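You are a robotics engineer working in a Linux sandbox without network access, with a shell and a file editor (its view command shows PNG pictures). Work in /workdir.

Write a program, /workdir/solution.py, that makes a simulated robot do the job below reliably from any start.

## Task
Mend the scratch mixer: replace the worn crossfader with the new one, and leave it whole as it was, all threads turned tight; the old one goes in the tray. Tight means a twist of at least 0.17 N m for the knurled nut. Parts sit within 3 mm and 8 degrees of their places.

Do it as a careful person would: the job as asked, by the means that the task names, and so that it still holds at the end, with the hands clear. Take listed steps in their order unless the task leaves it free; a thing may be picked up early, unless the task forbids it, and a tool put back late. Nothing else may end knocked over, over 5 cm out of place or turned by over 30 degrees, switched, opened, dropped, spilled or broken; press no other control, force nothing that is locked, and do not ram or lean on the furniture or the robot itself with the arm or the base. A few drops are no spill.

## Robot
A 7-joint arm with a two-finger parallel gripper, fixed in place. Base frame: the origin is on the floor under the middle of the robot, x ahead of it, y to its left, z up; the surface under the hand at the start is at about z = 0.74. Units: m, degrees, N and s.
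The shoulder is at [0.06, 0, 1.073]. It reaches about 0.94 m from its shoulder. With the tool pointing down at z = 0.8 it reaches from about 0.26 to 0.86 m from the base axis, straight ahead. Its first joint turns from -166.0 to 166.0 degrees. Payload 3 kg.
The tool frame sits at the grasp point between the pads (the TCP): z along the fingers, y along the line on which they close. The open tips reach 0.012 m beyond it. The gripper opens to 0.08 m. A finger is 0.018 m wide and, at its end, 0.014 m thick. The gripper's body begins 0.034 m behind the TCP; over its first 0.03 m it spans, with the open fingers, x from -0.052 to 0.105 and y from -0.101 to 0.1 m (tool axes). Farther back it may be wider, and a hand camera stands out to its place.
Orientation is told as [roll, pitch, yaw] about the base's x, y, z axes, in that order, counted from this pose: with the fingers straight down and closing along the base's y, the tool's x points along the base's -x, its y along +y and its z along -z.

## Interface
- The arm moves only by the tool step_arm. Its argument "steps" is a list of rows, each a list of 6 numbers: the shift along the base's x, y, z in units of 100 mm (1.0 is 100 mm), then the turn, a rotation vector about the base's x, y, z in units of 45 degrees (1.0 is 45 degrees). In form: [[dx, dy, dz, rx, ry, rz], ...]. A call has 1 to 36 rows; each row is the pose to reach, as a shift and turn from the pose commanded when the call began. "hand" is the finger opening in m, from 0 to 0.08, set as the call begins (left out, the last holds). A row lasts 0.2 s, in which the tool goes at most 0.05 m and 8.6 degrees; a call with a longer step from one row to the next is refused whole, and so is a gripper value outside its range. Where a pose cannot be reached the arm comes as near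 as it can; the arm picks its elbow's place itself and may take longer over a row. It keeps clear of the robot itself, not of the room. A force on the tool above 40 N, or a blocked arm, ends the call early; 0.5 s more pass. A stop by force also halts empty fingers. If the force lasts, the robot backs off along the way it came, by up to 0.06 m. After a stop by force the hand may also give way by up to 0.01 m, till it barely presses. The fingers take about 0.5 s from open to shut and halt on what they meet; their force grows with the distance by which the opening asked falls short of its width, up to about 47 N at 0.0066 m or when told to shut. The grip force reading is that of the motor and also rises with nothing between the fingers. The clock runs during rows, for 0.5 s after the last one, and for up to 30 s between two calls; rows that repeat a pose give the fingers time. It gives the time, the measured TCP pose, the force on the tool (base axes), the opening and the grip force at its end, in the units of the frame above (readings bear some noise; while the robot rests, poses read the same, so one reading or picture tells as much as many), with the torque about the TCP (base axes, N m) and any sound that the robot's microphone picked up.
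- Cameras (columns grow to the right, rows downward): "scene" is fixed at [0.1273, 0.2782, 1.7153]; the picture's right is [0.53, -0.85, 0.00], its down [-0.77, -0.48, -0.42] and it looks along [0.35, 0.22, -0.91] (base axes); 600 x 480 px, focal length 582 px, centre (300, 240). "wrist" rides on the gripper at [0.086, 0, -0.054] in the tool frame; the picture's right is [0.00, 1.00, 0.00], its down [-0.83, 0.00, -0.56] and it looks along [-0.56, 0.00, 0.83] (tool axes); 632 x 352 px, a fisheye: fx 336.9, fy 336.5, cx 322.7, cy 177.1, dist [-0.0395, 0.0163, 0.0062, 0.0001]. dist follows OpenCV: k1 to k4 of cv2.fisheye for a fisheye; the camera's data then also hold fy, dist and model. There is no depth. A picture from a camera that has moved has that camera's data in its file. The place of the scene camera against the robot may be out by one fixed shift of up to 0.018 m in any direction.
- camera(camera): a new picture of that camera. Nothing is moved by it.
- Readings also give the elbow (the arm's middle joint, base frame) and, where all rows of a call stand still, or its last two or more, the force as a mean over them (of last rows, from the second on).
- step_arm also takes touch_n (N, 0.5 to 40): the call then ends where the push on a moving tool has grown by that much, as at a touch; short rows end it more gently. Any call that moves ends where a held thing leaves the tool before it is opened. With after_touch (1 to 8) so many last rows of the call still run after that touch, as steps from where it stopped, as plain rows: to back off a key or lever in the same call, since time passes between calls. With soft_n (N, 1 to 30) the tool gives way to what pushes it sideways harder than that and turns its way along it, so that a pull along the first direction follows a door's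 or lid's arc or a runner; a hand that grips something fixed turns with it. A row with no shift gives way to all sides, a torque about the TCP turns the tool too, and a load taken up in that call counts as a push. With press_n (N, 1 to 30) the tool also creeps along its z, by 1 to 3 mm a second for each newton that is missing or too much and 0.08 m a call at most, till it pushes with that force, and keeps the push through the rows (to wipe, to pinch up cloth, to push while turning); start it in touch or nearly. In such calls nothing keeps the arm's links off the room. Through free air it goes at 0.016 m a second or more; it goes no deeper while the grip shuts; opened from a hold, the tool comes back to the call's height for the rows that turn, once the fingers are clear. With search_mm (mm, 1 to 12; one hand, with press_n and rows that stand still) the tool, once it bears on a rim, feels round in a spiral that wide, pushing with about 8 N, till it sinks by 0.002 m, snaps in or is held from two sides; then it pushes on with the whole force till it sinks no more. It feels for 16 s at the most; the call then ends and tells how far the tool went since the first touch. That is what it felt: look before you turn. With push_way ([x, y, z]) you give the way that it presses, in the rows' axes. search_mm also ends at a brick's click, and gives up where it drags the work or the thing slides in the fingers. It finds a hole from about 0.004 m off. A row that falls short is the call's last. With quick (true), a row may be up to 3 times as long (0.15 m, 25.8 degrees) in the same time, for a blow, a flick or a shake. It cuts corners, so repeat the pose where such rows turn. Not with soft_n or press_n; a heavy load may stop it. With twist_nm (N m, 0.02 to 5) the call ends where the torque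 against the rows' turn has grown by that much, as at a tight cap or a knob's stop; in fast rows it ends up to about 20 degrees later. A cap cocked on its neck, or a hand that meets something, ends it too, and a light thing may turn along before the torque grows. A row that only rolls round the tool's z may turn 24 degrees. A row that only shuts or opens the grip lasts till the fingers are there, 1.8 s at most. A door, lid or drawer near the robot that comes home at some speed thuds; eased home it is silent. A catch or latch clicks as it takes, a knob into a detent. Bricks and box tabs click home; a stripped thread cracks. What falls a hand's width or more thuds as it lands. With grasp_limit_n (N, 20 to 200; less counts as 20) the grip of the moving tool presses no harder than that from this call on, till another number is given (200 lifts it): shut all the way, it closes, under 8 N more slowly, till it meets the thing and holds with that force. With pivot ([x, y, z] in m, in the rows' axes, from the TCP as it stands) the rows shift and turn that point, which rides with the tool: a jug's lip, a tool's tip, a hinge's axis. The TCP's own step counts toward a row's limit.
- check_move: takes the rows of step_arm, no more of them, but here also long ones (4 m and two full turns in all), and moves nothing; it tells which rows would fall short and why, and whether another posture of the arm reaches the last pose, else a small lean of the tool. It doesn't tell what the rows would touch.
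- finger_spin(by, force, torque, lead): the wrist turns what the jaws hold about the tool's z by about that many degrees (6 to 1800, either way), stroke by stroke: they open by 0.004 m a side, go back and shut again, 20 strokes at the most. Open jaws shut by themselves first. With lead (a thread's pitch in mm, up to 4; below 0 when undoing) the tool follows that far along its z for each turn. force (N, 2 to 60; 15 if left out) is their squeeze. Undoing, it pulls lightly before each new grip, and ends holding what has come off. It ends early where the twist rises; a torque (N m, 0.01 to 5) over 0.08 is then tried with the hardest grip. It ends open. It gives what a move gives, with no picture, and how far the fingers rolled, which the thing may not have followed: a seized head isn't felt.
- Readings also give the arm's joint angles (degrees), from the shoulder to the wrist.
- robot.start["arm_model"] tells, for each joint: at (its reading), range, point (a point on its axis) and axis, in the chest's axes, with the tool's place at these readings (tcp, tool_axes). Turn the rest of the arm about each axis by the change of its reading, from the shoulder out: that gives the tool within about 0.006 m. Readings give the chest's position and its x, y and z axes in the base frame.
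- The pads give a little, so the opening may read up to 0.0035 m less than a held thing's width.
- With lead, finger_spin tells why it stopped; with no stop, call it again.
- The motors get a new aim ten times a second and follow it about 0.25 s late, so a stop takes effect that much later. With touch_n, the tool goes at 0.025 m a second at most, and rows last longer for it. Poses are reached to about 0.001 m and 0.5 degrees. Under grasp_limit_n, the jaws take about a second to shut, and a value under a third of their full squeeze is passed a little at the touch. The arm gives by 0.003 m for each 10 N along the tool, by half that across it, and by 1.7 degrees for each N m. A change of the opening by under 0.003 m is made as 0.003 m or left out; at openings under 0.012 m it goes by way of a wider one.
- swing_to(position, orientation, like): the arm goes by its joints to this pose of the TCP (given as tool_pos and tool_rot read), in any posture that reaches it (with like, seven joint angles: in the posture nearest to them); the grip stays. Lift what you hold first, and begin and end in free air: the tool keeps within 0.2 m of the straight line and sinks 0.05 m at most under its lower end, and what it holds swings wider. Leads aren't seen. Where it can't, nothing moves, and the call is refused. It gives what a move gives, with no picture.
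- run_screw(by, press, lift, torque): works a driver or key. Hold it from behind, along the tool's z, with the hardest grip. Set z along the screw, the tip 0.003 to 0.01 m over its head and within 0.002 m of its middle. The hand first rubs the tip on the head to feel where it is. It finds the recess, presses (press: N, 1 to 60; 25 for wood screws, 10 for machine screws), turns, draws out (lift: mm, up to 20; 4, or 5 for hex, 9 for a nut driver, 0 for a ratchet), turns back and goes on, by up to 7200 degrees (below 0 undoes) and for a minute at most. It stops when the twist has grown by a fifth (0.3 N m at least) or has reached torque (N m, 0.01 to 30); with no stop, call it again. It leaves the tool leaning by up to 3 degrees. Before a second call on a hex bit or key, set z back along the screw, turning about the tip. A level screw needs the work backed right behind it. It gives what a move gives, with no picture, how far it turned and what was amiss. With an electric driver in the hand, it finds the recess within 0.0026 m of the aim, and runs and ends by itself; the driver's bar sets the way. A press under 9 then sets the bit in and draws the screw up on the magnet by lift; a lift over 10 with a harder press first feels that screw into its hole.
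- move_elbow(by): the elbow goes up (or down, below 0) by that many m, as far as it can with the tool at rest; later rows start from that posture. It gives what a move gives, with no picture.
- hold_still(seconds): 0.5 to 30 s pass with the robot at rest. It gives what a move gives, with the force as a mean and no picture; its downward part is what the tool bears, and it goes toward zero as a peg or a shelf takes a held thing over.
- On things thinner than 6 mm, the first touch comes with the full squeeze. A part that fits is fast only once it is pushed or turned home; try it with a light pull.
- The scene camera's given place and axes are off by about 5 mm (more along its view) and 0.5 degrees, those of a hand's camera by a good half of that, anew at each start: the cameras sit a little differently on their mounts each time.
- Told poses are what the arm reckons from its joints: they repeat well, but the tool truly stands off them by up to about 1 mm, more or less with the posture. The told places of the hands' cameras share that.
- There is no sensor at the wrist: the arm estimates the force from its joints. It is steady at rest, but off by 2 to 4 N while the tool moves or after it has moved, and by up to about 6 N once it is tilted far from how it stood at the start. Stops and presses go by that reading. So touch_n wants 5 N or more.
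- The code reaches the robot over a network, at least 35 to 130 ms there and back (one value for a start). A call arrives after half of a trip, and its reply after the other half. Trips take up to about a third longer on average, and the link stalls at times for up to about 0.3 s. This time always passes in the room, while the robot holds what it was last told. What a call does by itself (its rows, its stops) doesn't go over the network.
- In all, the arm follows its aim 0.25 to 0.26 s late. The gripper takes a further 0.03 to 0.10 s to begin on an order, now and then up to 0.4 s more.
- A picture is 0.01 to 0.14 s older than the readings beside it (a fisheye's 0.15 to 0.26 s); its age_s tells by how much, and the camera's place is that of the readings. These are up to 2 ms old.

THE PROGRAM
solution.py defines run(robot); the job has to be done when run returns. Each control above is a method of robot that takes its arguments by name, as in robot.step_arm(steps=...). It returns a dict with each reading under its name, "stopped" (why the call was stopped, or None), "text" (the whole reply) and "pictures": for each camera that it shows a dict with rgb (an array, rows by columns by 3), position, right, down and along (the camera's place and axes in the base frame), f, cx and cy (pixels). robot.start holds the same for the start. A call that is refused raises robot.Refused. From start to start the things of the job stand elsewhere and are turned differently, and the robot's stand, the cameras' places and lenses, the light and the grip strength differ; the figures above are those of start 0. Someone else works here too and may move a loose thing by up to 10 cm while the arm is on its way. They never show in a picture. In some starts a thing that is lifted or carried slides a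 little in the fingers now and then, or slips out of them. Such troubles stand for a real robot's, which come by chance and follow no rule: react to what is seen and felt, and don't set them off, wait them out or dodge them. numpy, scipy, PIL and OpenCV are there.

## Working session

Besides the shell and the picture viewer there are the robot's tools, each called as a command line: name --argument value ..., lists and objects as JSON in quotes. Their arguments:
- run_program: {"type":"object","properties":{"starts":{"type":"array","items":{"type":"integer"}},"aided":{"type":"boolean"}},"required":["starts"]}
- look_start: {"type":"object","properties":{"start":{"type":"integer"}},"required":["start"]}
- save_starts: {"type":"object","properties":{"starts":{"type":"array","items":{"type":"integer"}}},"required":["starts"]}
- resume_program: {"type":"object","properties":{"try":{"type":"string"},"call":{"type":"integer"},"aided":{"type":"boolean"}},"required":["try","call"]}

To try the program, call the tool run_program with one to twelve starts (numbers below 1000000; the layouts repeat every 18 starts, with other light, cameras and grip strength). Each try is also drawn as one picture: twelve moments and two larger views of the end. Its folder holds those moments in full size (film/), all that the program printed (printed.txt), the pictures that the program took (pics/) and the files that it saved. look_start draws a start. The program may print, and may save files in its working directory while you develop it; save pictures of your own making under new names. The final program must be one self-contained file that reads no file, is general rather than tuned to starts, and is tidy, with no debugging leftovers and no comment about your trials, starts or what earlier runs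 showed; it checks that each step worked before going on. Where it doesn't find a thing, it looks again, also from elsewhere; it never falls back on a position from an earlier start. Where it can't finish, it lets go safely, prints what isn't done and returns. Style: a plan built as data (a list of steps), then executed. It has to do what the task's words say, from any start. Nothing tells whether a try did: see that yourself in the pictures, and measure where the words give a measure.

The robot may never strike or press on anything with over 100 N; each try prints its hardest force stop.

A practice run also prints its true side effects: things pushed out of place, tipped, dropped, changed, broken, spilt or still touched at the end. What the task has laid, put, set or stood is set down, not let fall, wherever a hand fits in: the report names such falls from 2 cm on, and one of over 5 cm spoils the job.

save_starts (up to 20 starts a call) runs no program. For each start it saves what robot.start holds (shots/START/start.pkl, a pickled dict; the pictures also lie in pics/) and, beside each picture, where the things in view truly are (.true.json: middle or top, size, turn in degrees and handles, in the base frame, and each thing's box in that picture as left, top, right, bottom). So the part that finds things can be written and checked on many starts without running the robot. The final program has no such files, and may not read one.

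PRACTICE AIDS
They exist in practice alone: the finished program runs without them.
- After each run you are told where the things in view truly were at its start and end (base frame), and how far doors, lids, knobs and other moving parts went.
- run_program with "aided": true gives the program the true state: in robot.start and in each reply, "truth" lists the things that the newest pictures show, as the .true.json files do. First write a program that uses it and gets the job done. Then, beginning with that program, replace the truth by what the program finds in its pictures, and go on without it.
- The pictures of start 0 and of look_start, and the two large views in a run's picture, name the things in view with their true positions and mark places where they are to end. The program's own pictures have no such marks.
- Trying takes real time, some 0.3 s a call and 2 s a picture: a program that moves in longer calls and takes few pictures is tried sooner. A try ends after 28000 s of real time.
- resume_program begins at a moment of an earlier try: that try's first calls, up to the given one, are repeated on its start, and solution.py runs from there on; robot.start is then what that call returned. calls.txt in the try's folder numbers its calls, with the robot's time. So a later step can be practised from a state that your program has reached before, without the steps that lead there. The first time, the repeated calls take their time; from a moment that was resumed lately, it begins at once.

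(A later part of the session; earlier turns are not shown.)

```bash
cd /workdir && sed -n 1,620p solution.py
```

```text
"""Replace the worn crossfader of a scratch mixer and put the mixer together again.

Things are found by fitting models of them to the pictures. The job is the list PLAN at the
end of the file; every step looks first, checks its own result and is tried again if need be.
Lengths are in metres and angles in degrees, except in the part drawings (millimetres).
A pose is a 4 x 4 matrix in the base frame.
"""
import contextlib
import copy
from collections import namedtuple

import cv2
import numpy as np
from scipy import ndimage
from scipy.spatial.transform import Rotation

TABLE_Z = 0.74
UP = np.array([0.0, 0.0, 1.0])


# ------------------------------------------------------------------ poses

def shift(x=0.0, y=0.0, z=0.0):
    pose = np.eye(4)
    pose[:3, 3] = x, y, z
    return pose


def turn(x=0.0, y=0.0, z=0.0):
    """The pose that turns by this rotation vector."""
    pose = np.eye(4)
    pose[:3, :3] = Rotation.from_rotvec([x, y, z], degrees=True).as_matrix()
    return pose


def inverse(pose):
    return np.linalg.inv(pose)


def apply(pose, points):
    return np.asarray(points) @ pose[:3, :3].T + pose[:3, 3]


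def place_of(pose):
    return pose[..., :3, 3].copy()


def turn_between(first, second):
    """The rotation vector, in base axes, that takes the first pose's axes to the second's."""
    return Rotation.from_matrix(second[:3, :3] @ first[:3, :3].T).as_rotvec(degrees=True)


def angle_between(first, second):
    return np.degrees(np.arccos(np.clip(np.dot(unit(first), unit(second)), -1, 1)))


def nudged(pose, change):
    """The pose shifted and turned about its own origin, both in base axes."""
    result = turn(*change[3:]) @ pose
    result[:3, 3] = pose[:3, 3] + change[:3]
    return result


def unit(vectors):
    vectors = np.asarray(vectors, float)
    return vectors / np.maximum(np.linalg.norm(vectors, axis=-1, keepdims=True), 1e-12)


def bearing(vector):
    return np.degrees(np.arctan2(vector[..., 1], vector[..., 0]))


def heading(angle):
    return np.array([np.cos(np.radians(angle)), np.sin(np.radians(angle)), 0.0])


def wrap(angle, period=360.0):
    return (angle + period / 2) % period - period / 2


def apart(first, second):
    """The level distance between two places."""
    return np.linalg.norm(np.asarray(first)[..., :2] - np.asarray(second)[..., :2], axis=-1)


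def radius_of(place):
    return apart(place, (0, 0))


def raised(pose, by):
    return shift(z=by) @ pose


def at_least(pose, level):
    return raised(pose, max(0.0, level - pose[2, 3]))


def spun(pose, angle):
    """The pose turned about the upright through its own origin."""
    return nudged(pose, [0, 0, 0, 0, 0, angle])


# ------------------------------------------------------------------ part drawings

def circle(diameter, x=0.0, y=0.0, sides=16):
    angles = (np.arange(sides) + 0.5) * 2 * np.pi / sides
    radius = diameter / 2 / np.cos(np.pi / sides)
    return np.stack([x + radius * np.cos(angles), y + radius * np.sin(angles)], 1)


def rectangle(length, width, x=0.0, y=0.0, corner=0.0):
    signs = np.array([[1, 1], [-1, 1], [-1, -1], [1, -1]])
    corners = signs * [length / 2 - corner, width / 2 - corner] + [x, y]
    return np.repeat(corners, 3, 0) + circle(2 * corner, sides=12) if corner else corners


class Shape:
    """Convex solids with a colour each, and points along their edges."""

    SPACING = 3.0

    def __init__(self, **fields):
        self.__dict__.update(fields)

    @classmethod
    def prism(cls, outline, low, high, colour, top=None, contrast=0, traced=True):
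        """A solid between two outlines. Contrast marks print lighter (+1) or darker (-1)."""
        below = np.c_[outline, np.full(len(outline), low)]
        above = np.c_[outline if top is None else top, np.full(len(outline), high)]
        sides = unit(np.cross(np.roll(below, -1, 0) - below, above - below))
        edges = []
        for i, side in enumerate(sides):
            after = (i + 1) % len(sides)
            edges.append((above[i], above[after], side, UP))
            if not contrast:
                edges.append((below[i], below[after], side, -UP))
                edges.append((below[i], above[i], side, sides[i - 1]))
        rows = []
        for start, end, face, other in edges if traced else []:
            length = np.linalg.norm(end - start)
            count = int(np.ceil(length / max(cls.SPACING, length / 24))) if length > 1.0 else 0
            for part in (np.arange(count) + 0.5) / max(count, 1):
                point = (start + part * (end - start)) / 1000
                rows.append([point, (end - start) / length, face, other])
        rows = np.reshape(rows, (-1, 4, 3))
        levels = np.r_[(sides * below).sum(1), high, -low] / 1000
        return cls(normals=np.vstack([sides, UP, -UP]), levels=levels,
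                   counts=np.array([len(levels)]), colours=np.array([colour]),
                   corners=np.vstack([below, above]) / 1000, points=rows[:, 0],
                   directions=rows[:, 1:], contrasts=np.full(len(rows), contrast))

    @classmethod
    def marking(cls, outline, level, contrast, colour="any"):
        return cls.prism(outline, level - 0.05, level + 0.05, colour, contrast=contrast)

    @classmethod
    def join(cls, *shapes):
        return cls(**{name: np.concatenate([vars(shape)[name] for shape in shapes])
                      for name in vars(shapes[0])})

    def at(self, pose):
        normals = self.normals @ pose[:3, :3].T
        moved = dict(normals=normals, levels=self.levels + normals @ pose[:3, 3],
                     corners=apply(pose, self.corners), points=apply(pose, self.points),
                     directions=self.directions @ pose[:3, :3].T)
        return Shape(**{**vars(self), **moved})

    def cast(self, origin, rays):
        """How far each unit ray goes before it hits, and which solid it hits."""
        slope = (rays @ self.normals.T).astype(np.float32)
        slope[slope == 0] = 1e-9
        reach = (self.levels - self.normals @ origin).astype(np.float32) / slope
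        starts = np.cumsum(self.counts) - self.counts
        enter = np.maximum.reduceat(np.where(slope < 0, reach, -np.inf), starts, axis=1)
        leave = np.minimum.reduceat(np.where(slope > 0, reach, np.inf), starts, axis=1)
        hits = np.where((enter < leave) & (enter > 0), enter, np.inf)
        return hits.min(1), hits.argmin(1)

    def solids(self):
        """The corners of each solid: those of its lower outline, then those of its upper."""
        return np.split(self.corners, np.cumsum(2 * (self.counts - 2))[:-1])

    def middle(self):
        return (self.corners.min(0) + self.corners.max(0)) / 2

    def foot(self):
        return self.corners[:, 2].min()


MIXER_TOP, COVER_TOP, TRAY_FLOOR, HOLDER_TOP, NUT_HEIGHT = 0.055, 0.073, 0.004, 0.014, 0.015
# The mixer's other faders, its knobs and its name, which can look much like the cap.
LOOKALIKES = np.array([(side * x, y, 0) for side in (-1, 1)
                       for x, y in ((40, 106), (64, 159), (14, 159))]) / 1000


def draw_mixer():
    """The origin is on the table, under the middle of the crossfader; y points to the back."""
    solids = [Shape.prism(rectangle(189.6, 219.8, y=76, corner=5), 4, 55, "black"),
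              Shape.prism(rectangle(170, 200, y=76), 0, 4, "any", traced=False),
              Shape.marking(rectangle(176, 1.3, y=36), 55, +1)]
    for side in (-1, 1):
        solids += [Shape.prism(circle(4.8, 51 * side, sides=12), 55, 82.4, "any"),
                   Shape.prism(rectangle(14, 8, 40 * side, 106), 55, 67, "any", traced=False),
                   Shape.prism(circle(14, 64 * side, 159, 8), 55, 71, "any", traced=False),
                   Shape.marking(circle(10.2, 22 * side), 55, +1),
                   Shape.marking(circle(6.1, 22 * side), 55.1, -1)]
    return Shape.join(*solids)


def draw_cover():
    solids = [Shape.prism(rectangle(126, 40), 0, 18, "red"),
              Shape.marking(rectangle(56, 4.9), 18, -1)]
    for side in (-1, 1):
        solids.append(Shape.marking(circle(6, 51 * side), 18, -1))
        solids += [Shape.marking(rectangle(1.1, 8, x, 12.5 * side), 18, +1)
                   for x in (-22.5, 0, 22.5)]
    hollows = [rectangle(77.4, 32.6), circle(6, -51), circle(6, 51)]
    solids += [Shape.marking(outline, 0, -1, "red").at(turn(x=180)) for outline in hollows]
    return Shape.join(*solids)


def draw_nut():
    return Shape.join(Shape.prism(circle(14), 0, 5, "steel"),
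                      Shape.prism(circle(24.1, sides=24), 5, 15, "steel"),
                      Shape.marking(circle(5.5), 15, -1))


def draw_cap():
    skirt = rectangle(15, 23.8, corner=1)
    return Shape.join(Shape.prism(skirt, 0, 10, "grey"),
                      Shape.prism(skirt, 10, 17, "grey", top=rectangle(10, 23.8, corner=1)),
                      Shape.marking(rectangle(1.2, 21.6), 17, -1))


def draw_fader(case, board):
    """The origin is under the middle of the circuit board, between the pins."""
    return Shape.join(Shape.prism(rectangle(73.8, 21.8), 0, 2.4, board),
                      Shape.prism(rectangle(73.8, 22), 2.4, 14, case),
                      Shape.prism(rectangle(8, 3), 14, 30, "steel"),
                      Shape.marking(rectangle(56, 3.8), 14, -1),
                      *[Shape.prism(circle(3.6, x, sides=12), -9.8, 0, "gold") for x in (-22, 22)])


def draw_tray():
    return Shape.prism(rectangle(124, 94, corner=8), 0, 25, "yellow",
                       top=rectangle(130, 100, corner=8))


def draw_holder():
    return Shape.join(Shape.prism(rectangle(100, 45), 0, 14, "wood"),
                      *[Shape.marking(circle(6, x), 14, -1) for x in (-22, 22)])


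def draw_fingers(gap):
    """Both fingers in the tool frame, drawn a little large."""
    tip = rectangle(20, 18, y=500 * gap + 8.5)
    root = rectangle(30, 30, y=500 * gap + 33)
    finger = Shape.join(Shape.prism(tip, -16, 12, "any", traced=False),
                        Shape.prism(root, -40, -6, "any", top=tip, traced=False))
    return Shape.join(finger, finger.at(turn(z=180)))


# ------------------------------------------------------------------ seeing

# Log colours are told as lightness, greenness and warmth, counted from those of the table.
TONES = np.array([[1 / 3, 1 / 3, 1 / 3], [-0.5, 1.0, -0.5], [1.0, 0.0, -1.0]], np.float32)
SOFTNESS = np.array([0.3, 0.04, 0.1], np.float32)
EDGE_WEIGHTS = np.array([1.0, 2.5, 0.8], np.float32)
COLOURS = {
    "table": ((-9.0, -0.055, -0.25), (9.0, 0.075, 0.28)),
    "grey": ((-1.0, -0.22, -0.25), (9.0, -0.05, 0.3)),
    "black": ((-9.0, -0.24, -0.45), (-0.3, -0.04, 0.25)),
    "red": ((-9.0, -1.2, 0.3), (9.0, -0.27, 1.6)),
    "rust": ((-9.0, -0.25, 0.15), (0.2, 0.0, 0.85)),
    "board": ((-9.0, 0.07, -0.9), (9.0, 1.0, 0.3)),
    "gold": ((-9.0, -0.05, 0.35), (9.0, 1.0, 2.5)),
    "yellow": ((-9.0, 0.02, 0.75), (9.0, 0.9, 2.5)),
    "wood": ((-0.9, -0.14, 0.3), (9.0, 0.02, 0.8)),
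}
# What a loose part can lie on, by its colour: table, tray, spare part holder, mixer and cover.
GROUNDS = {"table": 0.0, "yellow": TRAY_FLOOR, "wood": HOLDER_TOP, "black": MIXER_TOP,
           "red": COVER_TOP}
UNSEEN = 0.4


class View:
    """One picture with its camera. The screen is whatever stands in front: fingers, a load."""

    def __init__(self, picture, trim=np.eye(4), screen=None):
        self.told = np.eye(4)
        self.told[:3] = np.column_stack(
            [picture[key] for key in ("right", "down", "along", "position")])
        self.set_trim(trim)
        self.focal = np.array([picture["f"], picture.get("fy", picture["f"])])
        self.centre = np.array([picture["cx"], picture["cy"]])
        self.bend = picture["dist"] if picture.get("model") == "fisheye" else None
        self.screen = screen
        self.rgb = np.asarray(picture["rgb"], np.float32) + 2
        self.size = np.array(self.rgb.shape[1::-1])
        tones = np.log(cv2.GaussianBlur(self.rgb, (0, 0), 1.2)) @ TONES.T
        some = tones[::4, ::4].reshape(-1, 3)
        greenish = some[(abs(some[:, 1] - 0.16) < 0.08) & (abs(some[:, 2] - 0.15) < 0.35)]
        table = np.median(greenish, 0) if len(greenish) > 200 else [4.3, 0.14, 0.15]
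        self.tones = tones - np.float32(table)
        self.matches = {}

    def set_trim(self, trim):
        self.pose = self.told @ trim
        self.eye = place_of(self.pose)

    def behind(self, shape):
        """The same picture, with one more thing in the way."""
        view = copy.copy(self)
        view.screen, view.matches = Shape.join(self.screen, shape), {}
        return view

    def among(self, things):
        """The same picture, in which these known things pass for table."""
        plain = self.match("table")
        for corners, colour in zip(things.solids(), things.colours):
            as_expected = self.match(colour) if colour in GROUNDS else UNSEEN
            plain = np.maximum(plain, np.float32(as_expected) * self.outline([corners]))
        view = copy.copy(self)
        view.matches = {**self.matches, "table": plain}
        return view

    def bent(self, angle):
        square = angle * angle
        k1, k2, k3, k4 = self.bend
        return 1 + square * (k1 + square * (k2 + square * (k3 + square * k4)))

    def project(self, points):
        local = (np.asarray(points) - self.eye) @ self.pose[:3, :3]
        if self.bend is None:
            return local[..., :2] / np.maximum(local[..., 2:], 1e-6) * self.focal + self.centre
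        radius = np.maximum(np.hypot(local[..., :1], local[..., 1:2]), 1e-12)
        angle = np.arctan2(radius, local[..., 2:])
        return local[..., :2] * angle * self.bent(angle) / radius * self.focal + self.centre

    def rays(self, pixels):
        flat = (np.asarray(pixels) - self.centre) / self.focal
        depth = np.ones_like(flat[..., :1])
        if self.bend is not None:
            angle = radius = np.maximum(np.hypot(flat[..., :1], flat[..., 1:]), 1e-12)
            for _ in range(4):
                angle = radius / self.bent(angle)
            flat, depth = flat / radius * np.sin(angle), np.cos(angle)
        return unit(np.concatenate([flat, depth], -1)) @ self.pose[:3, :3].T

    def on_level(self, pixels, level):
        rays = self.rays(pixels)
        return self.eye + rays * (level - self.eye[2]) / np.minimum(rays[..., 2:], -1e-3)

    def inside(self, pixels, margin=2):
        return ((pixels >= margin) & (pixels <= self.size - 1 - margin)).all(-1)

    def outline(self, solids):
        """The pixels that the solids cover."""
        mask = np.zeros(self.size[::-1], np.uint8)
        for corners in solids:
            between = [corners + part * (np.roll(corners, step, 0) - corners)
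                       for part in (0, 0.25, 0.5, 0.75) for step in (1, len(corners) // 2)]
            pixels = np.clip(self.project(np.vstack(between)), -2000, 2000)
            cv2.fillConvexPoly(mask, cv2.convexHull(np.int32(pixels.round())), 1)
        return mask > 0

    def hidden(self):
        if "hidden" not in self.matches:
            self.matches["hidden"] = self.outline(self.screen.solids() if self.screen else [])
        return self.matches["hidden"]

    def match(self, colour):
        """For each pixel, from 0 to 1, how well it has this colour."""
        if colour not in self.matches:
            low, high = np.float32(COLOURS[colour])
            depth = np.minimum(self.tones - low, high - self.tones) / SOFTNESS
            agreement = np.clip(depth + 0.5, 0, 1)
            self.matches[colour] = agreement[..., 0] * agreement[..., 1] * agreement[..., 2]
            self.matches[colour][self.hidden()] = UNSEEN
        return self.matches[colour]

    def sample(self, image, pixels, outside=UNSEEN):
        """The image's values at a two-dimensional array of pixels."""
        return cv2.remap(image, np.float32(pixels), None, cv2.INTER_LINEAR,
                         borderMode=cv2.BORDER_CONSTANT, borderValue=outside)


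def pixel_grid(corner, counts, stride):
    columns, rows = np.meshgrid(np.arange(counts[0]), np.arange(counts[1]))
    return corner + stride * np.stack([columns, rows], -1)


def colour_search(view, shape, pose, reach):
    """Slide a shape by up to reach to where the colours fit best; gives the score and pose."""
    placed = shape.at(pose)
    middle = placed.middle()
    pixels = view.project(placed.corners)
    low, high = pixels.min(0), pixels.max(0)
    stride = max(1.0, np.sqrt(np.prod(high - low)) / 26)
    corner, counts = low - 3 * stride, np.int32((high - low) / stride) + 8
    rays = view.rays(pixel_grid(corner, counts, stride)).reshape(-1, 3)
    distance, solid = placed.cast(view.eye, rays)
    covered = np.isfinite(distance).reshape(counts[::-1])
    # Steel looks grey only where it faces up; its sides mirror what is around.
    tops = np.array([corners[:, 2].max() for corners in placed.solids()])[solid]
    on_top = view.eye[2] + np.minimum(distance, 9) * rays[:, 2] > tops - 0.002
    colours = placed.colours[solid]
    colours = np.where(colours == "steel", np.where(on_top, "grey", "any"), colours)
    colours = np.where(covered, colours.reshape(covered.shape), "any")
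    around = ndimage.binary_dilation(covered, iterations=3) & ~covered
    slack = int(reach * view.focal[0] / np.linalg.norm(middle - view.eye) / stride)
    window = pixel_grid(corner - slack * stride, counts + 2 * slack, stride)

    def agreement(colour, mask):
        seen = view.sample(view.match(colour), window)
        return cv2.matchTemplate(seen, np.float32(mask), cv2.TM_CCORR) / mask.sum()

    masks = {colour: colours == colour for colour in set(colours.flat) - {"any"}}
    if not masks:
        return 0.0, pose
    weights = {colour: np.sqrt(mask.sum()) for colour, mask in masks.items()}
    within = sum(weights[colour] * agreement(colour, mask) for colour, mask in masks.items())
    scores = within / sum(weights.values()) * (0.2 + 0.8 * agreement("table", around))
    row, column = np.unravel_index(scores.argmax(), scores.shape)
    pixel = view.project(middle) + stride * (np.array([column, row]) - slack)
    return max(float(scores.max()), 0.0), shift(*(view.on_level(pixel, middle[2]) - middle)) @ pose


def likely_places(view, colour, size, level, near, reach, allowed):
    """Places around near where a patch of this colour and size lies by itself."""
    cell = size / 8
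    steps = np.arange(-reach - size, reach + size, cell)
    points = np.stack(np.broadcast_arrays(near[0] + steps[:, None], near[1] + steps, level), -1)
    pixels = view.project(points)
    plain = view.sample(view.match("table"), pixels)
    patch = ndimage.gaussian_filter(view.sample(view.match(colour), pixels, 0.0) * (1 - plain), 1.5)
    wide, narrow = (width ** 2 * ndimage.uniform_filter(plain, width) for width in (17, 11))
    scores = np.sqrt(abs(patch)) * ((wide - narrow) / (17 ** 2 - 11 ** 2)) ** 2
    scores *= (patch > 0.08) & (apart(points, near) < reach) & allowed(points)
    scores[view.sample(np.float32(view.hidden()), pixels, 1.0) > 0] = 0
    peaks = (scores == ndimage.maximum_filter(scores, 7)) & (scores > 0.02)
    return points[peaks][np.argsort(-scores[peaks])[:5]]


def edge_profiles(view, placed, width):
    """The visible edge points, their normals in the picture, and the edge strength across."""
    offsets = placed.points - view.eye
    rays, distance = unit(offsets), np.linalg.norm(offsets, axis=1)
    tangents, faces, others = placed.directions.transpose(1, 0, 2)
    front, other_front = (rays * faces).sum(1) < 0, (rays * others).sum(1) < 0
    rounded = (faces * others).sum(1) > 0.85
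    pixels = view.project(placed.points)
    along = view.project(placed.points + 0.001 * tangents) - pixels
    chosen = np.flatnonzero(np.where(rounded, front != other_front, front | other_front)
                            & view.inside(pixels, 5)
                            & (np.linalg.norm(np.cross(rays, tangents), axis=1) > 0.25))
    blockers = placed if view.screen is None else Shape.join(placed, view.screen)
    chosen = chosen[blockers.cast(view.eye, rays[chosen])[0] > distance[chosen] - 0.0005]
    pixels, along = pixels[chosen], unit(along[chosen])
    normals = along[:, ::-1] * [1, -1]
    outward = view.project(placed.points[chosen] + 0.001 * faces[chosen]) - pixels
    normals *= np.where((normals * outward).sum(1, keepdims=True) < 0, -1, 1)
    steps = np.arange(-width - 1, width + 1.01, 0.5)
    if not len(chosen):
        return chosen, normals, steps[2:-2], np.zeros((0, len(steps) - 4))
    grid = pixels[:, None] + steps[:, None] * normals[:, None]
    strips = sum(cv2.remap(view.rgb, np.float32(grid + side * along[:, None]), None,
                           cv2.INTER_CUBIC, borderMode=cv2.BORDER_REPLICATE)
                 for side in (-2, -1, 0, 1, 2)) / 5
    slopes = (strips[:, 4:] + strips[:, 3:-1] - strips[:, 1:-3] - strips[:, :-4]) / 2
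    slopes = slopes / (strips.mean(1, keepdims=True) + 15) @ TONES.T * EDGE_WEIGHTS
    contrasts = placed.contrasts[chosen, None]
    strength = np.where(contrasts == 0, np.linalg.norm(slopes, axis=2),
                        np.maximum(-contrasts * slopes[..., 0], 0))
    return chosen, normals, steps[2:-2], strength


def edge_peaks(steps, strength):
    """Where each profile has an edge, and how much each edge counts (0 to 1)."""
    before, here, after = strength[:, :-2], strength[:, 1:-1], strength[:, 2:]
    is_peak = (here >= before) & (here > after)
    places = steps[1:-1] + 0.25 * (before - after) / np.minimum(before - 2 * here + after, -1e-9)
    floor = np.maximum(0.07, 2.0 * np.percentile(strength, 25, axis=1, keepdims=True))
    return np.where(is_peak, places, 0), is_peak * here ** 3 / (here ** 3 + floor ** 3)


def edge_fit(views, shape, pose, freedom, spreads=(6, 4, 2, 1, 0.7), axes=np.eye(3), trim=None):
    """Pull a shape onto the edges in the views, and with them the camera's trim if given.

    Freedom tells how far the pose may be off along and about the axes. Gives the
    pose, the share of the visible edges that the pictures bear out, and the trim.
    """
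    leeway = np.r_[freedom, [0.003] * 3 + [0.25] * 3 if trim is not None else np.zeros(6)]
    free = np.flatnonzero(leeway)
    state, support = np.zeros(12), 0.0

    def unpack(values):
        moved = nudged(pose, np.r_[axes @ values[:3], axes @ values[3:6]])
        return moved, None if trim is None else nudged(trim, values[6:])

    def seen_at(view, points, values):
        moved, trimmed = unpack(values)
        if trim is not None:
            view.set_trim(trimmed)
        return view.project(apply(moved, points))

    for spread in spreads:
        slopes, places, weights = [], [], []
        for view in views:
            seen_at(view, shape.points[:1], state)
            placed = shape.at(unpack(state)[0])
            chosen, normals, steps, strength = edge_profiles(view, placed, 4 + 2 * int(spread))
            probes = [seen_at(view, shape.points[chosen], state + 0.01 * leeway * np.eye(12)[i])
                      for i in free]
            base = seen_at(view, shape.points[chosen], state)
            slopes.append(100 * ((np.array(probes) - base) * normals).sum(2).T)
            peak_places, peak_weights = edge_peaks(steps, strength)
            places.append(peak_places)
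            weights.append(peak_weights)
        slopes, places, weights = np.vstack(slopes), np.vstack(places), np.vstack(weights)
        if len(slopes) < 12:
            return pose, 0.0, trim
        step = np.zeros(len(free))
        for _ in range(8):
            pull = weights * np.exp(-0.5 * ((places - (slopes @ step)[:, None]) / spread) ** 2)
            pull /= (pull.sum(1, keepdims=True) + 0.15) * (2 * spread) ** 2
            step = np.linalg.solve(slopes.T * pull.sum(1) @ slopes + np.eye(len(free)),
                                   slopes.T @ (pull * places).sum(1) - state[free] / leeway[free])
        state[free] += step * leeway[free]
        misses = places - (slopes @ step)[:, None]
        support = float((weights * np.exp(-0.5 * (misses / 1.2) ** 2)).max(1).mean())
    fitted, trimmed = unpack(state)
    return fitted, support, trimmed


FLAT, ASKEW = (0.01, 0.01, 0, 0, 0, 5), (0.01, 0.01, 0.006, 8, 8, 5)


def score_of(found):
    return found[0]


def support_of(fit):
    return fit[1]


def recognise(view, shape, guesses, reach, freedom=FLAT):
    """The best pose within reach of the guesses, with a score from 0 to 1."""
    guesses = [pose for pose in guesses
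               if view.inside(view.project(apply(pose, shape.middle())), -20)]
    rough = sorted((colour_search(view, shape, pose, reach) for pose in guesses),
                   key=score_of, reverse=True)
    best = (0.0, None)
    for score, pose in rough[:4]:
        if score > max(0.15, 0.7 * rough[0][0]):
            pose = max((colour_search(view, shape, spun(pose, angle), reach / 4)
                        for angle in (0, -4, 4, -8, 8)), key=score_of)[1]
            pose, support, _ = edge_fit([view], shape, pose, freedom)
            score = support * colour_search(view, shape, pose, 0)[0] ** 0.5
            best = max(best, (score, pose), key=score_of)
    return best


def propped(view, shape, pose):
    """The score and pose of a thing that seems to be at this pose but lies on something else."""
    best = (0.0, pose)
    for _ in range(3):
        before, pose = best
        sight = view.eye - apply(pose, shape.middle())
        guesses = [shift(*height * sight / sight[2]) @ pose @ turn(*tilt)
                   for height in (0.005, 0.015)
                   for tilt in ((0, 0), (15, 0), (-15, 0), (0, 10), (0, -10))]
        best = max([best] + [recognise(view, shape, [guess], 0.015, ASKEW) for guess in guesses],
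                   key=score_of)
        if score_of(best) < before + 0.02:
            break
    return best


def resting_poses(shape, rests, place, level):
    """Poses of a shape over a place; a rest is a tilt and the turns in which it looks unlike.

    A shift in the tilt tells how far the shape's foot stays above the level.
    """
    poses = []
    for tilt, yaws, *_ in rests:
        for yaw in yaws:
            placed = shape.at(turn(z=yaw) @ tilt)
            x, y = np.asarray(place)[:2] - placed.middle()[:2]
            poses.append(shift(x, y, level + tilt[2, 3] - placed.foot()) @ turn(z=yaw) @ tilt)
    return poses


def hunt(view, shape, rests, colour, level, near, reach, allowed=lambda places: True):
    """Look for a thing that rests in any way within reach of near; gives (score, pose) pairs."""
    extent = np.sort(np.ptp(shape.corners, axis=0))
    size = (extent[2] + extent[1]) / 2
    middle, found = level + extent[0] / 2, []
    for place in likely_places(view, colour, size, middle, near, reach, allowed):
        guesses = [resting_poses(shape, [rest], place, level) for rest in rests]
        found.append(max((recognise(view, shape, poses, size / 2) for poses in guesses),
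                         key=score_of))
    return [(score, pose) for score, pose in found if pose is not None]


# ------------------------------------------------------------------ room on the table

BUMP = 4.0  # the cost of a pose in which the hand would meet something


def underside(opening):
    """Points on the lower side of the fingers, the palm and the camera, in the tool frame."""
    points = [(x, side * (500 * opening + out + thick), z)
              for side in (-1, 1) for x in (-9, 0, 9) for thick in (0, 7, 14)
              for out, z in ((0, 12), (8, -8), (18, -24))]
    points += [(x, y, z) for y in np.linspace(-101, 101, 15)
               for x, z in ((-51, -44), (-34, -38), (-17, -34), (0, -34), (17, -34), (34, -38))]
    points += [(x, y, z) for y in np.linspace(-45, 45, 7)
               for x, z in ((50, -39), (66, -39), (82, -39), (94, -48), (105, -58))]
    return np.array(points) / 1000
```

```bash
cd /workdir && sed -n 620,1200p solution.py
```

```text
    return np.array(points) / 1000


WRIST = np.array([0.0, 0.0, -0.207])
UNDER_WRIST = np.vstack([np.c_[circle(width, sides=sides), np.full(sides, -0.085)]
                         for width, sides in ((0.08, 6), (0.16, 12), (0.24, 18))])


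def carried(poses, points):
    """For each pose, where these points of its frame are."""
    return points @ poses[:, :3, :3].transpose(0, 2, 1) + poses[:, None, :3, 3]


def hand_points(tools, opening):
    """For each tool pose, the low points of the hand and the wrist."""
    return np.concatenate([carried(tools, underside(opening)),
                           carried(tools, WRIST[None]) + UNDER_WRIST], axis=1)


class Bench:
    """The heights of what stands on the table, carved out of pictures from several sides."""

    CELL = 0.005
    SPAN = 0.75
    LEVELS = (0.0, 0.015, 0.03, 0.045, 0.06, 0.09, 0.13, 0.3)

    def __init__(self, views, centre):
        self.corner = np.asarray(centre)[:2] - self.SPAN
        count = int(2 * self.SPAN / self.CELL)
        places = self.corner + self.CELL * np.moveaxis(np.indices((count, count)), 0, -1)
        open_air = []
        for level in self.LEVELS[:-1]:
            points = np.dstack([places, np.full((count, count), TABLE_Z + level)])
            fringe = np.ones((1, 1) if level else (7, 7))
            seen = [view.sample(cv2.erode(view.match("table"), fringe), view.project(points), 0.0)
                    for view in views]
            open_air.append(np.max(seen, 0) > 0.7)
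        self.heights = np.array(self.LEVELS)[np.argmax(open_air + [np.ones_like(open_air[0])], 0)]
        for index in (1, 2):
            filled = ndimage.binary_opening(~open_air[index], iterations=2)
            self.heights = np.maximum(self.heights, filled * self.LEVELS[index])
        patches, _ = ndimage.label(ndimage.binary_opening(open_air[0], iterations=2))
        top = places[patches == 1 + np.bincount(patches[patches > 0] - 1, minlength=1).argmax()]
        self.table = self.patch(top)
        self.heights[self.patch(np.vstack([top, circle(0.3)])) & ~self.table] = 0

    def cells(self, points):
        cells = np.round((np.asarray(points)[..., :2] - self.corner) / self.CELL)
        return np.int32(np.clip(cells, 0, len(self.heights) - 1))

    def patch(self, points):
        """The cells within the convex outline of the points."""
        mask = np.zeros(self.heights.shape, np.uint8)
        if len(points):
            cv2.fillConvexPoly(mask, cv2.convexHull(self.cells(points)[:, ::-1].copy()), 1)
        return mask > 0

    def places(self):
        """A grid of places on the table, and how far each is from its edge."""
        cells = np.argwhere(self.table[::4, ::4]) * 4
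        margins = self.CELL * ndimage.distance_transform_edt(self.table)
        return self.corner + self.CELL * cells, margins[tuple(cells.T)]

    def block(self, points):
        self.heights = np.maximum(self.heights, 0.03 * self.patch(points))

    def forget(self, shape):
        """Take a thing out of the map, to be put in from its drawing wherever it is."""
        self.heights[ndimage.binary_dilation(self.patch(shape.corners), iterations=3)] = 0

    def heights_of(self, shape):
        return np.max([self.patch(corners) * (corners[:, 2].max() - TABLE_Z)
                       for corners in shape.solids()], 0)

    def crowding(self, points, mixer, things):
        """For each row of points, how much they are in or close to something."""
        rows, columns = np.moveaxis(self.cells(points), -1, 0)
        delicate = self.heights_of(mixer)
        everything = np.max([self.heights, delicate, *map(self.heights_of, things)], 0)

        def depths(heights, margin):
            near = ndimage.maximum_filter(heights, 2 * margin + 1)[rows, columns]
            return np.clip(TABLE_Z + near + 0.004 - points[..., 2], 0, 0.015) * (near > 0)

        inland = ndimage.binary_erosion(self.table, iterations=4)[rows, columns]
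        bumps = sum(weight * (inland & (depths(heights, 1) > 0.004)).any(-1)
                    for heights, weight in ((everything, 1), (delicate, 2)))
        return BUMP * bumps + sum(weight * depths(everything, margin).sum(-1)
                                  for margin, weight in ((0, 30), (2, 5), (5, 1)))


# ------------------------------------------------------------------ moving

DOWN = turn(y=180)
MIDDLE_YAW = 45  # the middle of the last joint's range, counted from the outward direction
TWISTED, FLIPPED = 70, 110  # how far upper arm and forearm may wind before they are set anew
CRUISE_Z, SWING_Z = TABLE_Z + 0.125, TABLE_Z + 0.3
TOUCH = 7


class Setback(Exception):
    """Something did not work out; the step may work when it is begun afresh."""


def tool_at(place, yaw, lean=0.0):
    """A tool pose. A lean above 0 turns the camera upward, one below 0 toward the table."""
    return shift(*place) @ turn(z=yaw) @ DOWN @ turn(y=lean)


def wind_of(tool):
    """How far the last joint is from the middle of its range."""
    return wrap(bearing(tool[..., :3, 1]) - 90 - bearing(place_of(tool)) - MIDDLE_YAW)


def yaw_of(tool):
    """The tool's yaw as the last joint reaches it, not wrapped."""
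    return bearing(place_of(tool)) + MIDDLE_YAW + wind_of(tool)


def path(start, goal, step, swing):
    """Poses from start to goal, about step and swing apart, bending round the robot's base."""
    first, change = yaw_of(start), yaw_of(goal) - yaw_of(start)
    tilted = turn(z=-first) @ start
    tilt = turn_between(tilted, turn(z=-first - change) @ goal)
    way = place_of(goal) - place_of(start)
    count = max(np.linalg.norm(way) / step, (abs(change) + np.linalg.norm(tilt)) / swing)
    nearest, poses = min(0.38, radius_of(place_of(start)), radius_of(place_of(goal))), []
    for part in np.linspace(0, 1, int(count) + 2)[1:]:
        pose = turn(z=first + part * change) @ turn(*(part * tilt)) @ tilted
        pose[:3, 3] = place_of(start) + part * way
        pose[:2, 3] *= max(1.0, nearest / radius_of(place_of(pose)))
        poses.append(pose)
    return poses


def rows_for(start, poses):
    rows, before = [], np.zeros(3)
    for pose in poses:
        rotation = turn_between(start, pose)
        if np.linalg.norm(rotation - before) > 180:
            rotation -= 360 * unit(rotation)
        rows.append(np.r_[10 * (place_of(pose) - place_of(start)), rotation / 45].tolist())
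        before = rotation
    return rows


class Arm:
    """The robot's controls in terms of tool poses.

    The aim is the pose last commanded; shunned are poses that have proved useless.
    The tool goes from place to place at the cruise level.
    """

    def __init__(self, robot):
        self.robot = robot
        self.shoulder = np.add(robot.start["chest position"], robot.start["arm_model"]["point"][1])
        self.load, self.shunned, self.cruise = None, [], CRUISE_Z
        self.note(robot.start)

    def note(self, reply, aim=None):
        """Take in the readings, and notice if the load has gone."""
        roll, pitch, yaw = reply["tool_rot"]
        self.pose = shift(*reply["tool_pos"]) @ turn(z=yaw) @ turn(y=pitch) @ turn(x=roll) @ DOWN
        self.gap, self.text = reply["finger_gap"], reply["text"]
        self.reading = reply
        arrived = not reply["stopped"] and "out of reach" not in self.text
        self.aim = aim if arrived and aim is not None else self.pose
        if self.load and self.gap < self.load.grip.width - 0.004:
            raise Setback(f"the {self.unload().name} slipped out of the fingers")
        return arrived

    def unload(self):
        part, self.load = self.load, None
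        part.pose = self.pose @ part.hold
        return part

    def follow(self, poses, **options):
        """Go through the poses; tells whether nothing cut the move short."""
        for first in range(0, len(poses), 36):
            batch = poses[first:first + 36]
            reply = self.robot.step_arm(steps=rows_for(self.aim, batch), **options)
            if not self.note(reply, batch[-1]):
                return False
        return True

    def route(self, goal, step, swing):
        """The way to a pose over everything low, with a halt at each corner."""
        stops = [self.aim, at_least(self.aim, self.cruise), at_least(goal, self.cruise), goal]
        if apart(place_of(self.aim), place_of(goal)) < 0.015 \
                and np.linalg.norm(turn_between(self.aim, goal)) < 15:
            stops = [self.aim, goal]
        poses = []
        for start, end in zip(stops, stops[1:]):
            if not np.allclose(start, end):
                poses += path(start, end, step, swing) + [end]
        return poses or [goal]

    def strain(self, tools):
        """For each tool pose, a cost for being near the joints' ends or like a shunned pose."""
        places, wrists = place_of(tools), carried(tools, WRIST[None])[:, 0]
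        outward = (tools[:, :2, 2] * unit(places[:, :2])).sum(1)
        bend = 80 * (radius_of(wrists) - 0.31) - np.degrees(np.arcsin(outward))
        wind = abs(wind_of(tools))
        excesses = [40 * (np.linalg.norm(wrists - self.shoulder, axis=1) - 0.77),
                    12 * (0.45 - radius_of(wrists)), -bend / 12, (wind - 135) / 30]
        shunned = sum((apart(places, place_of(pose)) < 0.03)
                      & ((tools[:, :3, :3] * pose[:3, :3]).sum((1, 2)) > 2.8)
                      for pose in self.shunned)
        return np.maximum(excesses, 0).sum(0) + 0.5 * outward ** 2 + wind / 2000 + 2 * shunned

    def can_reach(self, goal):
        rows = rows_for(self.aim, self.route(goal, 0.15, 40))
        return "fall short" not in self.robot.check_move(steps=rows)["text"]

    def elbow_is_out(self):
        sideways = heading(bearing(apply(self.pose, WRIST) - self.shoulder) + 90)
        return abs((self.reading["elbow"] - self.shoulder) @ sideways) > 0.12

    def twisted(self):
        """The upper arm and the forearm can wind themselves round, till a joint is at its end."""
        first, _, third, _, fifth, *_ = self.reading["joint angles"]
        return (max(abs(first - bearing(place_of(self.pose))), abs(third)) > TWISTED
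                or abs(fifth) > FLIPPED)

    def untwist(self):
        """Swing the arm into its plain posture, well above the table."""
        ahead = bearing(place_of(self.pose))
        if not self.rise(max(SWING_Z - self.aim[2, 3], 0.005)):
            from_shoulder = nudged(shift(*self.shoulder), [0, 0, 0, *25 * heading(ahead - 90)])
            self.follow(path(self.aim, from_shoulder @ shift(*-self.shoulder) @ self.aim, 0.03, 8))
        self.follow(path(self.aim, tool_at(0.6 * heading(ahead) + SWING_Z * UP, ahead + MIDDLE_YAW),
                         0.03, 8))
        if self.pose[2, 3] > SWING_Z - 0.05:
            with contextlib.suppress(self.robot.Refused):
                self.note(self.robot.swing_to(
                    position=self.reading["tool_pos"], orientation=self.reading["tool_rot"],
                    like=[ahead, 10, 0, 115, 0, 55, -MIDDLE_YAW]))

    def head_for(self, goal, **options):
        step, swing = (0.03, 12) if self.load else (0.055, 18)
        arrived = self.follow(self.route(goal, step, swing), quick=True, **options)
        if self.reading["stopped"]:
            self.shunned.append(goal)
            raise Setback("the arm was stopped on its way")
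        return arrived

    def travel(self, goal, **options):
        """Go to a pose in free air, and end there with the elbow up."""
        arrived = self.head_for(goal, **options)
        if self.elbow_is_out():
            self.note(self.robot.move_elbow(by=0.3))
            arrived = self.head_for(goal)
        if self.twisted() and (not arrived or angle_between(goal[:3, 2], -UP) < 10):
            self.untwist()
            arrived = self.head_for(goal)
        if not arrived:
            self.shunned.append(goal)
            raise Setback("the arm did not get where it was sent")
        error = np.r_[place_of(self.pose) - place_of(goal), turn_between(goal, self.pose)]
        self.aim = nudged(goal, error / 2)

    def feel(self, goal, touch=TOUCH):
        """Go straight and slowly to a pose; tells whether something was met on the way."""
        start = self.aim
        if self.follow(path(start, goal, 0.003, 5), touch_n=touch):
            return False
        if "out of reach" in self.text:
            self.shunned.append(goal)
        elif "on the row's line" in self.text:
            way = unit(place_of(goal) - place_of(start))
            self.aim = shift(*way * (way @ (place_of(self.pose) - place_of(start)))) @ start
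        return True

    def rise(self, by):
        goal = raised(self.aim, by)
        return self.follow(path(self.aim, goal, 0.015, 5) + [goal])

    def press(self, force, **options):
        rows = rows_for(self.aim, [self.aim] * 5)
        self.note(self.robot.step_arm(steps=rows, press_n=force, push_way=[0, 0, -1], **options))

    def fingers(self, opening, force=200):
        self.follow([self.aim], hand=opening, grasp_limit_n=force)

    def roll(self, wind, opening, rise=0.0):
        """Set the fingers, then roll the tool to a wind."""
        goal = raised(spun(self.aim, wind - wind_of(self.aim)), rise)
        poses = [self.aim] + path(self.aim, goal, 0.01, 23.5)
        self.follow(poses, hand=opening, grasp_limit_n=200, quick=True)

    def takes_twist(self, torque):
        """Turn what is between the fingers slowly clockwise; tells whether it resists so much."""
        self.fingers(0)
        return not self.follow(path(self.aim, spun(self.aim, -45), 0.01, 3), twist_nm=torque)

    def picture(self, camera):
        return self.robot.camera(camera=camera)["pictures"][camera]


# ------------------------------------------------------------------ the things of the job

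UPRIGHT, LEANING, ON_SIDE, ON_TOP = np.eye(4), turn(x=47), turn(x=90), turn(x=180)
ON_END, ON_STAND = ON_SIDE @ turn(z=90), shift(z=0.005)
HALF_TURN, FULL_TURN = range(0, 180, 20), range(0, 360, 20)

# A grip: the tool's pose in the part's frame, the part's width, the opening before, the force,
# the tilt in which the part is put down with it, and a cost that ranks it among the others.
Grip = namedtuple("Grip", "frame width opening force down cost")
# A rest: a tilt, the turns in which it looks unlike, the grips from above that move the part,
# and the leaning grip that tips it toward standing upright.
Rest = namedtuple("Rest", "tilt yaws grips tipping")
# A fit: the part's pose on the mixer, how far above that it first meets it, and its push.
Fit = namedtuple("Fit", "seat entry push")


def grip_on(down, y, z, yaw, width, lean=0, force=25):
    """A grip, given in millimetres from the origin of the part as it is put down."""
    frame = inverse(down) @ tool_at((0, y / 1000, z / 1000), yaw, lean)
    return Grip(frame, width / 1000, min(width + 21, 80) / 1000, force, down, 0.003 * width)


def second_best(grip, cost=1.5, **changes):
    return grip._replace(cost=grip.cost + cost, **changes)


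def off_middle(grips, by):
    """The grips moved toward either end of the part."""
    return [second_best(grip, frame=shift(x / 1000) @ grip.frame)
            for grip in grips for x in (-by, by)]


def variants(grip):
    """A grip from above and, for a part that is hemmed in, narrow, shallow and leaning forms."""
    narrow = second_best(grip, opening=min(grip.opening, grip.width + 0.01))
    leaning = [grip.frame @ shift(-0.002 * way, 0, 0.003) @ turn(y=30 * way) @ shift(z=-0.006)
               for way in (-1, 1)]
    return [grip, narrow, second_best(narrow, frame=grip.frame @ shift(z=-0.006)),
            *[second_best(narrow, BUMP, frame=frame) for frame in leaning]]


def both_ways(down, y, z, yaw, width):
    return [grip_on(down, y, z, yaw + half, width) for half in (0, 180)]


def fader_rests():
    tipping = grip_on(UPRIGHT, 6, 11, -90, 73.5, lean=-38)
    by_edges = off_middle(both_ways(LEANING, -5, 9, 0, 24), 19)
    across = [grip._replace(opening=0.04) for grip in both_ways(ON_SIDE, -7, 15, 0, 13.5)]
    return [Rest(ON_STAND, HALF_TURN, [grip_on(UPRIGHT, 0, 14, 180, 21.5, force=45)], None),
            Rest(LEANING, FULL_TURN, by_edges + both_ways(LEANING, -5, 9, 90, 73.5), tipping),
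            Rest(ON_SIDE, FULL_TURN, across + both_ways(ON_SIDE, -7, 8, 90, 73.5), tipping)]


def nut_rests():
    return [Rest(UPRIGHT, [0], [grip_on(UPRIGHT, 0, 16, 180, 24)], None),
            Rest(LEANING, FULL_TURN, both_ways(LEANING, -7, 11, 90, 24),
                 grip_on(UPRIGHT, 0, 16, -90, 24, lean=-15)),
            Rest(ON_SIDE, FULL_TURN, both_ways(ON_SIDE, -10, 3, 90, 24),
                 grip_on(UPRIGHT, 6.5, 17.5, -90, 24, lean=-34)),
            Rest(ON_TOP, [0], both_ways(ON_TOP, 0, 0, 90, 24),
                 grip_on(ON_SIDE, 3.5, 5.5, -90, 24, lean=-34))]


def cap_rests():
    upright = [grip_on(UPRIGHT, 0, 14, 90, 14.7, force=35),
               second_best(grip_on(UPRIGHT, 0, 14, 180, 23.5))]
    return [Rest(UPRIGHT, HALF_TURN, upright, None),
            Rest(ON_SIDE, FULL_TURN, both_ways(ON_SIDE, -6, 5, 90, 14.7),
                 grip_on(UPRIGHT, 6.5, 17.5, -90, 14.7, lean=-34)),
            Rest(ON_END, FULL_TURN, both_ways(ON_END, -8, 7, 90, 23.5),
                 grip_on(turn(z=90), 11, 17.5, -90, 23.5, lean=-34))]


def cover_rests():
    """It may be canted on something else. One that has rolled over is righted by way of its end."""
    def lying(tilt, yaws, grips, tipping=None):
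        return Rest(tilt, yaws, grips + off_middle(grips, 40), tipping)

    canted = [lying(turn(x=25 * side), HALF_TURN,
                    both_ways(turn(x=25 * side), -3.8 * side, 12, 0, 42)) for side in (-1, 1)]
    return [lying(UPRIGHT, HALF_TURN, [grip_on(UPRIGHT, 0, 15, 180, 39.5)]), *canted,
            lying(ON_TOP, HALF_TURN, [grip_on(ON_TOP, 0, -3, 180, 39.5)],
                  grip_on(ON_END, 0, 50, -90, 39.5, lean=-45, force=45)),
            lying(ON_SIDE, FULL_TURN, both_ways(ON_SIDE, -9, 12, 0, 17.5),
                  grip_on(shift(0.009) @ turn(y=-90), 10, 52, -90, 17.5, lean=-45, force=45)),
            Rest(ON_END, FULL_TURN, both_ways(ON_END, -9, 53, 90, 39.5),
                 grip_on(turn(z=90), 50, 18, 90, 39.5, lean=45, force=45))]


class Part:
    """A thing, the ways in which it can rest (upright first), and what is known of it.

    It is seated on the mixer, or held (hold is its pose in the tool frame), or loose at pose.
    A close look has to score more than sure to count as a sight of it. Misses are the places
    where the hand has reached for it in vain; jams count the vain tries to seat it in one grip.
    """

    def __init__(self, name, shape, colour, rests, fit=None, seated=True, sure=0.53):
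        self.name, self.shape, self.colour, self.rests = name, shape, colour, rests
        self.fit, self.seated, self.sure = fit, seated, sure
        self.top_grip = rests[0].grips[0] if fit else None
        self.pose = self.hold = self.grip = None
        self.misses, self.jams = [], 0

    def placed(self):
        return self.shape.at(self.pose)

    def is_nut(self):
        return self.name.endswith("nut")

    def needs_stand(self):
        return self.name == "new fader"

    def misses_at(self, pose):
        return sum(apart(place_of(pose), place) < 0.015 for place in self.misses)

    def may_be_at(self, pose):
        """After two misses, whatever is seen at a place is taken for something else."""
        return self.misses_at(pose) < 2

    def rest_like(self, pose):
        return max(self.rests, key=lambda rest: rest.tilt[2, :3] @ pose[2, :3])

    def upright(self):
        return self.pose[2, 2] > 0.9

    def held_well(self):
        """Tells whether it sits in the fingers as it has to for going onto the mixer."""
        slide = self.hold @ self.top_grip.frame
        return (self.grip is self.top_grip and np.linalg.norm(place_of(slide)) < 0.006
                and angle_between(slide[:3, 2], UP) < 8 and self.jams < 3)


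def make_parts():
    fader_fit = Fit(shift(z=MIXER_TOP), 0.010, 26)
    parts = [
        Part("cap", draw_cap(), "grey", cap_rests(), Fit(shift(z=0.075), 0.010, 15)),
        Part("cover", draw_cover(), "red", cover_rests(), Fit(shift(z=MIXER_TOP), 0.028, 8)),
        Part("worn fader", draw_fader("rust", "any"), "rust", fader_rests(), fader_fit, sure=0.42),
        Part("new fader", draw_fader("steel", "board"), "grey", fader_rests(), fader_fit,
             seated=False),
        Part("tray", draw_tray(), "yellow", [Rest(UPRIGHT, HALF_TURN, [], None)],
             seated=False, sure=0.35),
        Part("holder", draw_holder(), "wood", [Rest(UPRIGHT, HALF_TURN, [], None)], seated=False),
    ]
    parts += [Part(f"{side} nut", draw_nut(), "grey", nut_rests(),
                   Fit(shift(x, 0, COVER_TOP), 0.010, 6))
              for side, x in (("left", -0.051), ("right", 0.051))]
    return {part.name: part for part in parts}


# ------------------------------------------------------------------ knowing where things are

# Tool places and yaws in the mixer's frame from which the hand camera's mounting is worked out.
CLOSE_UPS = [((0.07, -0.02, 0.15), 45), ((0.0, 0.0, 0.125), 90),
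             ((-0.07, -0.02, 0.15), 135), ((0.0, 0.0, 0.13), 180)]
NEAREST, FARTHEST = 0.3, 0.95  # the distances from the robot between which things are sought
EXPECTED, UNLIKELY = 0.07, -0.1  # added to the score of a pose that is as expected, or askew


def overview(azimuth, from_behind=False):
    radius, yaw = (0.6, azimuth + 140) if from_behind else (0.39, azimuth)
    return tool_at(radius * heading(azimuth) + (TABLE_Z + 0.35) * UP, yaw)


class Workshop:
    """The arm, the mixer, the parts and the room around them."""

    def __init__(self, robot):
        self.arm = Arm(robot)
        self.parts = make_parts()
        self.trim = np.eye(4)
        self.mixer = self.bench = self.snag = None

    def look(self, tool=None, wide_open=False, **options):
        """A view from the hand camera, from this pose if one is given."""
        if wide_open and not self.arm.load:
            options["hand"] = 0.08
        if tool is not None:
            self.arm.travel(tool, **options)
        view = View(self.arm.picture("wrist"), self.trim,
                    draw_fingers(self.arm.gap).at(self.arm.pose))
        part = self.arm.load
        if part is None:
            return view
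        self.see_hold(part, view)
        return view.behind(part.shape.at(self.arm.pose @ part.hold))

    def see_hold(self, part, view):
        """Note how a part now sits in the fingers; tells whether it is seen there."""
        tool = self.arm.pose

        def fitted(x, z, pitch, leeway=1.0):
            return edge_fit([view], part.shape, tool @ shift(x, 0, z) @ turn(y=pitch) @ part.hold,
                            leeway * np.array([0.004, 0.0007, 0.004, 1, 6, 1]), axes=tool[:3, :3])

        best = max((fitted(0, z, 0) for z in (0, 0.004)), key=support_of)
        if support_of(best) < 0.6:
            best = max((fitted(x, z, pitch) for x in (-0.006, 0, 0.006)
                        for z in (-0.004, 0.003, 0.01) for pitch in (-15, 0, 15)), key=support_of)
        seen, support = inverse(tool) @ best[0], support_of(best)
        moved = np.linalg.norm(place_of(seen) - place_of(part.hold)) > 0.0015 \
            or np.linalg.norm(turn_between(part.hold, seen)) > 3
        if moved and support > max(0.5, support_of(fitted(0, 0, 0, 0.03)) + 0.04):
            part.hold = seen
        return support > 0.5

    def assembly(self, without=None):
        seated = [part for part in self.parts.values() if part.seated and part is not without]
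        return Shape.join(draw_mixer(), *[part.shape.at(part.fit.seat) for part in seated])

    def loose(self, without=None):
        return [part for part in self.parts.values() if part.pose is not None
                and not part.seated and part not in (without, self.arm.load)]

    def stands(self):
        return [part for part in self.loose() if part.is_nut() and part.upright()]

    def allow_headroom(self):
        """While the cover is being righted, it stands tall or hangs far below the hand."""
        cover = self.parts["cover"]
        self.arm.cruise = CRUISE_Z + (0.0 if cover.seated or cover.upright() else 0.1)

    def seat_of(self, part):
        return self.mixer @ part.fit.seat

    def find_mixer(self):
        """Pick the mixer out in a wide view, and make sure of it from above."""
        shape, ahead = self.assembly(), bearing(place_of(self.arm.pose))
        for side in (None, 0, 40, -40, 80, -80):
            view = View(self.arm.picture("scene")) if side is None \
                else self.look(overview(ahead + side))
            found = hunt(view, shape, [(UPRIGHT, range(0, 360, 15))], "black", TABLE_Z,
                         0.4 * heading(ahead), 0.7)
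            score, pose = max(found, key=score_of, default=(0, None))
            if score > 0.4:
                view = self.look(pose @ tool_at((0, -0.04, 0.25), 90))
                score, pose = recognise(view, shape, [pose], 0.04)
                if score > 0.4:
                    self.mixer = pose
                    return view
        raise Setback("the mixer is not to be found")

    def track_mixer(self, view):
        pose, support, _ = edge_fit([view], self.assembly(), self.mixer, (0.003, 0.003, 0, 0, 0, 1))
        if support < 0.45:
            self.find_mixer()
            raise Setback("the mixer was not where it had been")
        self.mixer = pose

    def calibrate(self, views):
        views = views + [self.look(self.mixer @ tool_at(*close_up)) for close_up in CLOSE_UPS]
        mixer, support, trim = edge_fit(views, self.assembly(), self.mixer, FLAT,
                                        (8, 6, 4, 3, 2, 1, 0.7, 0.7), trim=np.eye(4))
        if support < 0.55:
            raise Setback("the views of the mixer do not agree")
        self.mixer, self.trim = mixer, trim
        return views

    def map_bench(self, views):
        """Map what stands on the table; the things of the job are kept apart from the map."""
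        ahead = bearing(place_of(self.mixer))
        wide = [self.look(overview(ahead + side)) for side in (25, -10, -45)]
        wide += [self.look(overview(ahead + side, True)) for side in (-45, -20, 10)]
        self.bench = Bench(wide + views, 0.4 * heading(ahead))
        for shape in self.things():
            self.bench.forget(shape)
        return wide

    def things(self, without=None):
        """The mixer with what is on it, then the loose parts."""
        return [self.assembly(without).at(self.mixer), *map(Part.placed, self.loose(without))]

    def grounds_at(self, part, places):
        """The colour of what a part would rest on at each place; empty beyond the table."""
        cover = self.parts["cover"]
        grounds = np.where(self.bench.table, "table", "").astype("U6")
        for other in self.loose(without=part):
            if not other.fit:
                grounds[self.bench.patch(other.placed().corners)] = other.colour
        grounds[self.bench.patch(apply(self.mixer, draw_mixer().corners))] = "black"
```

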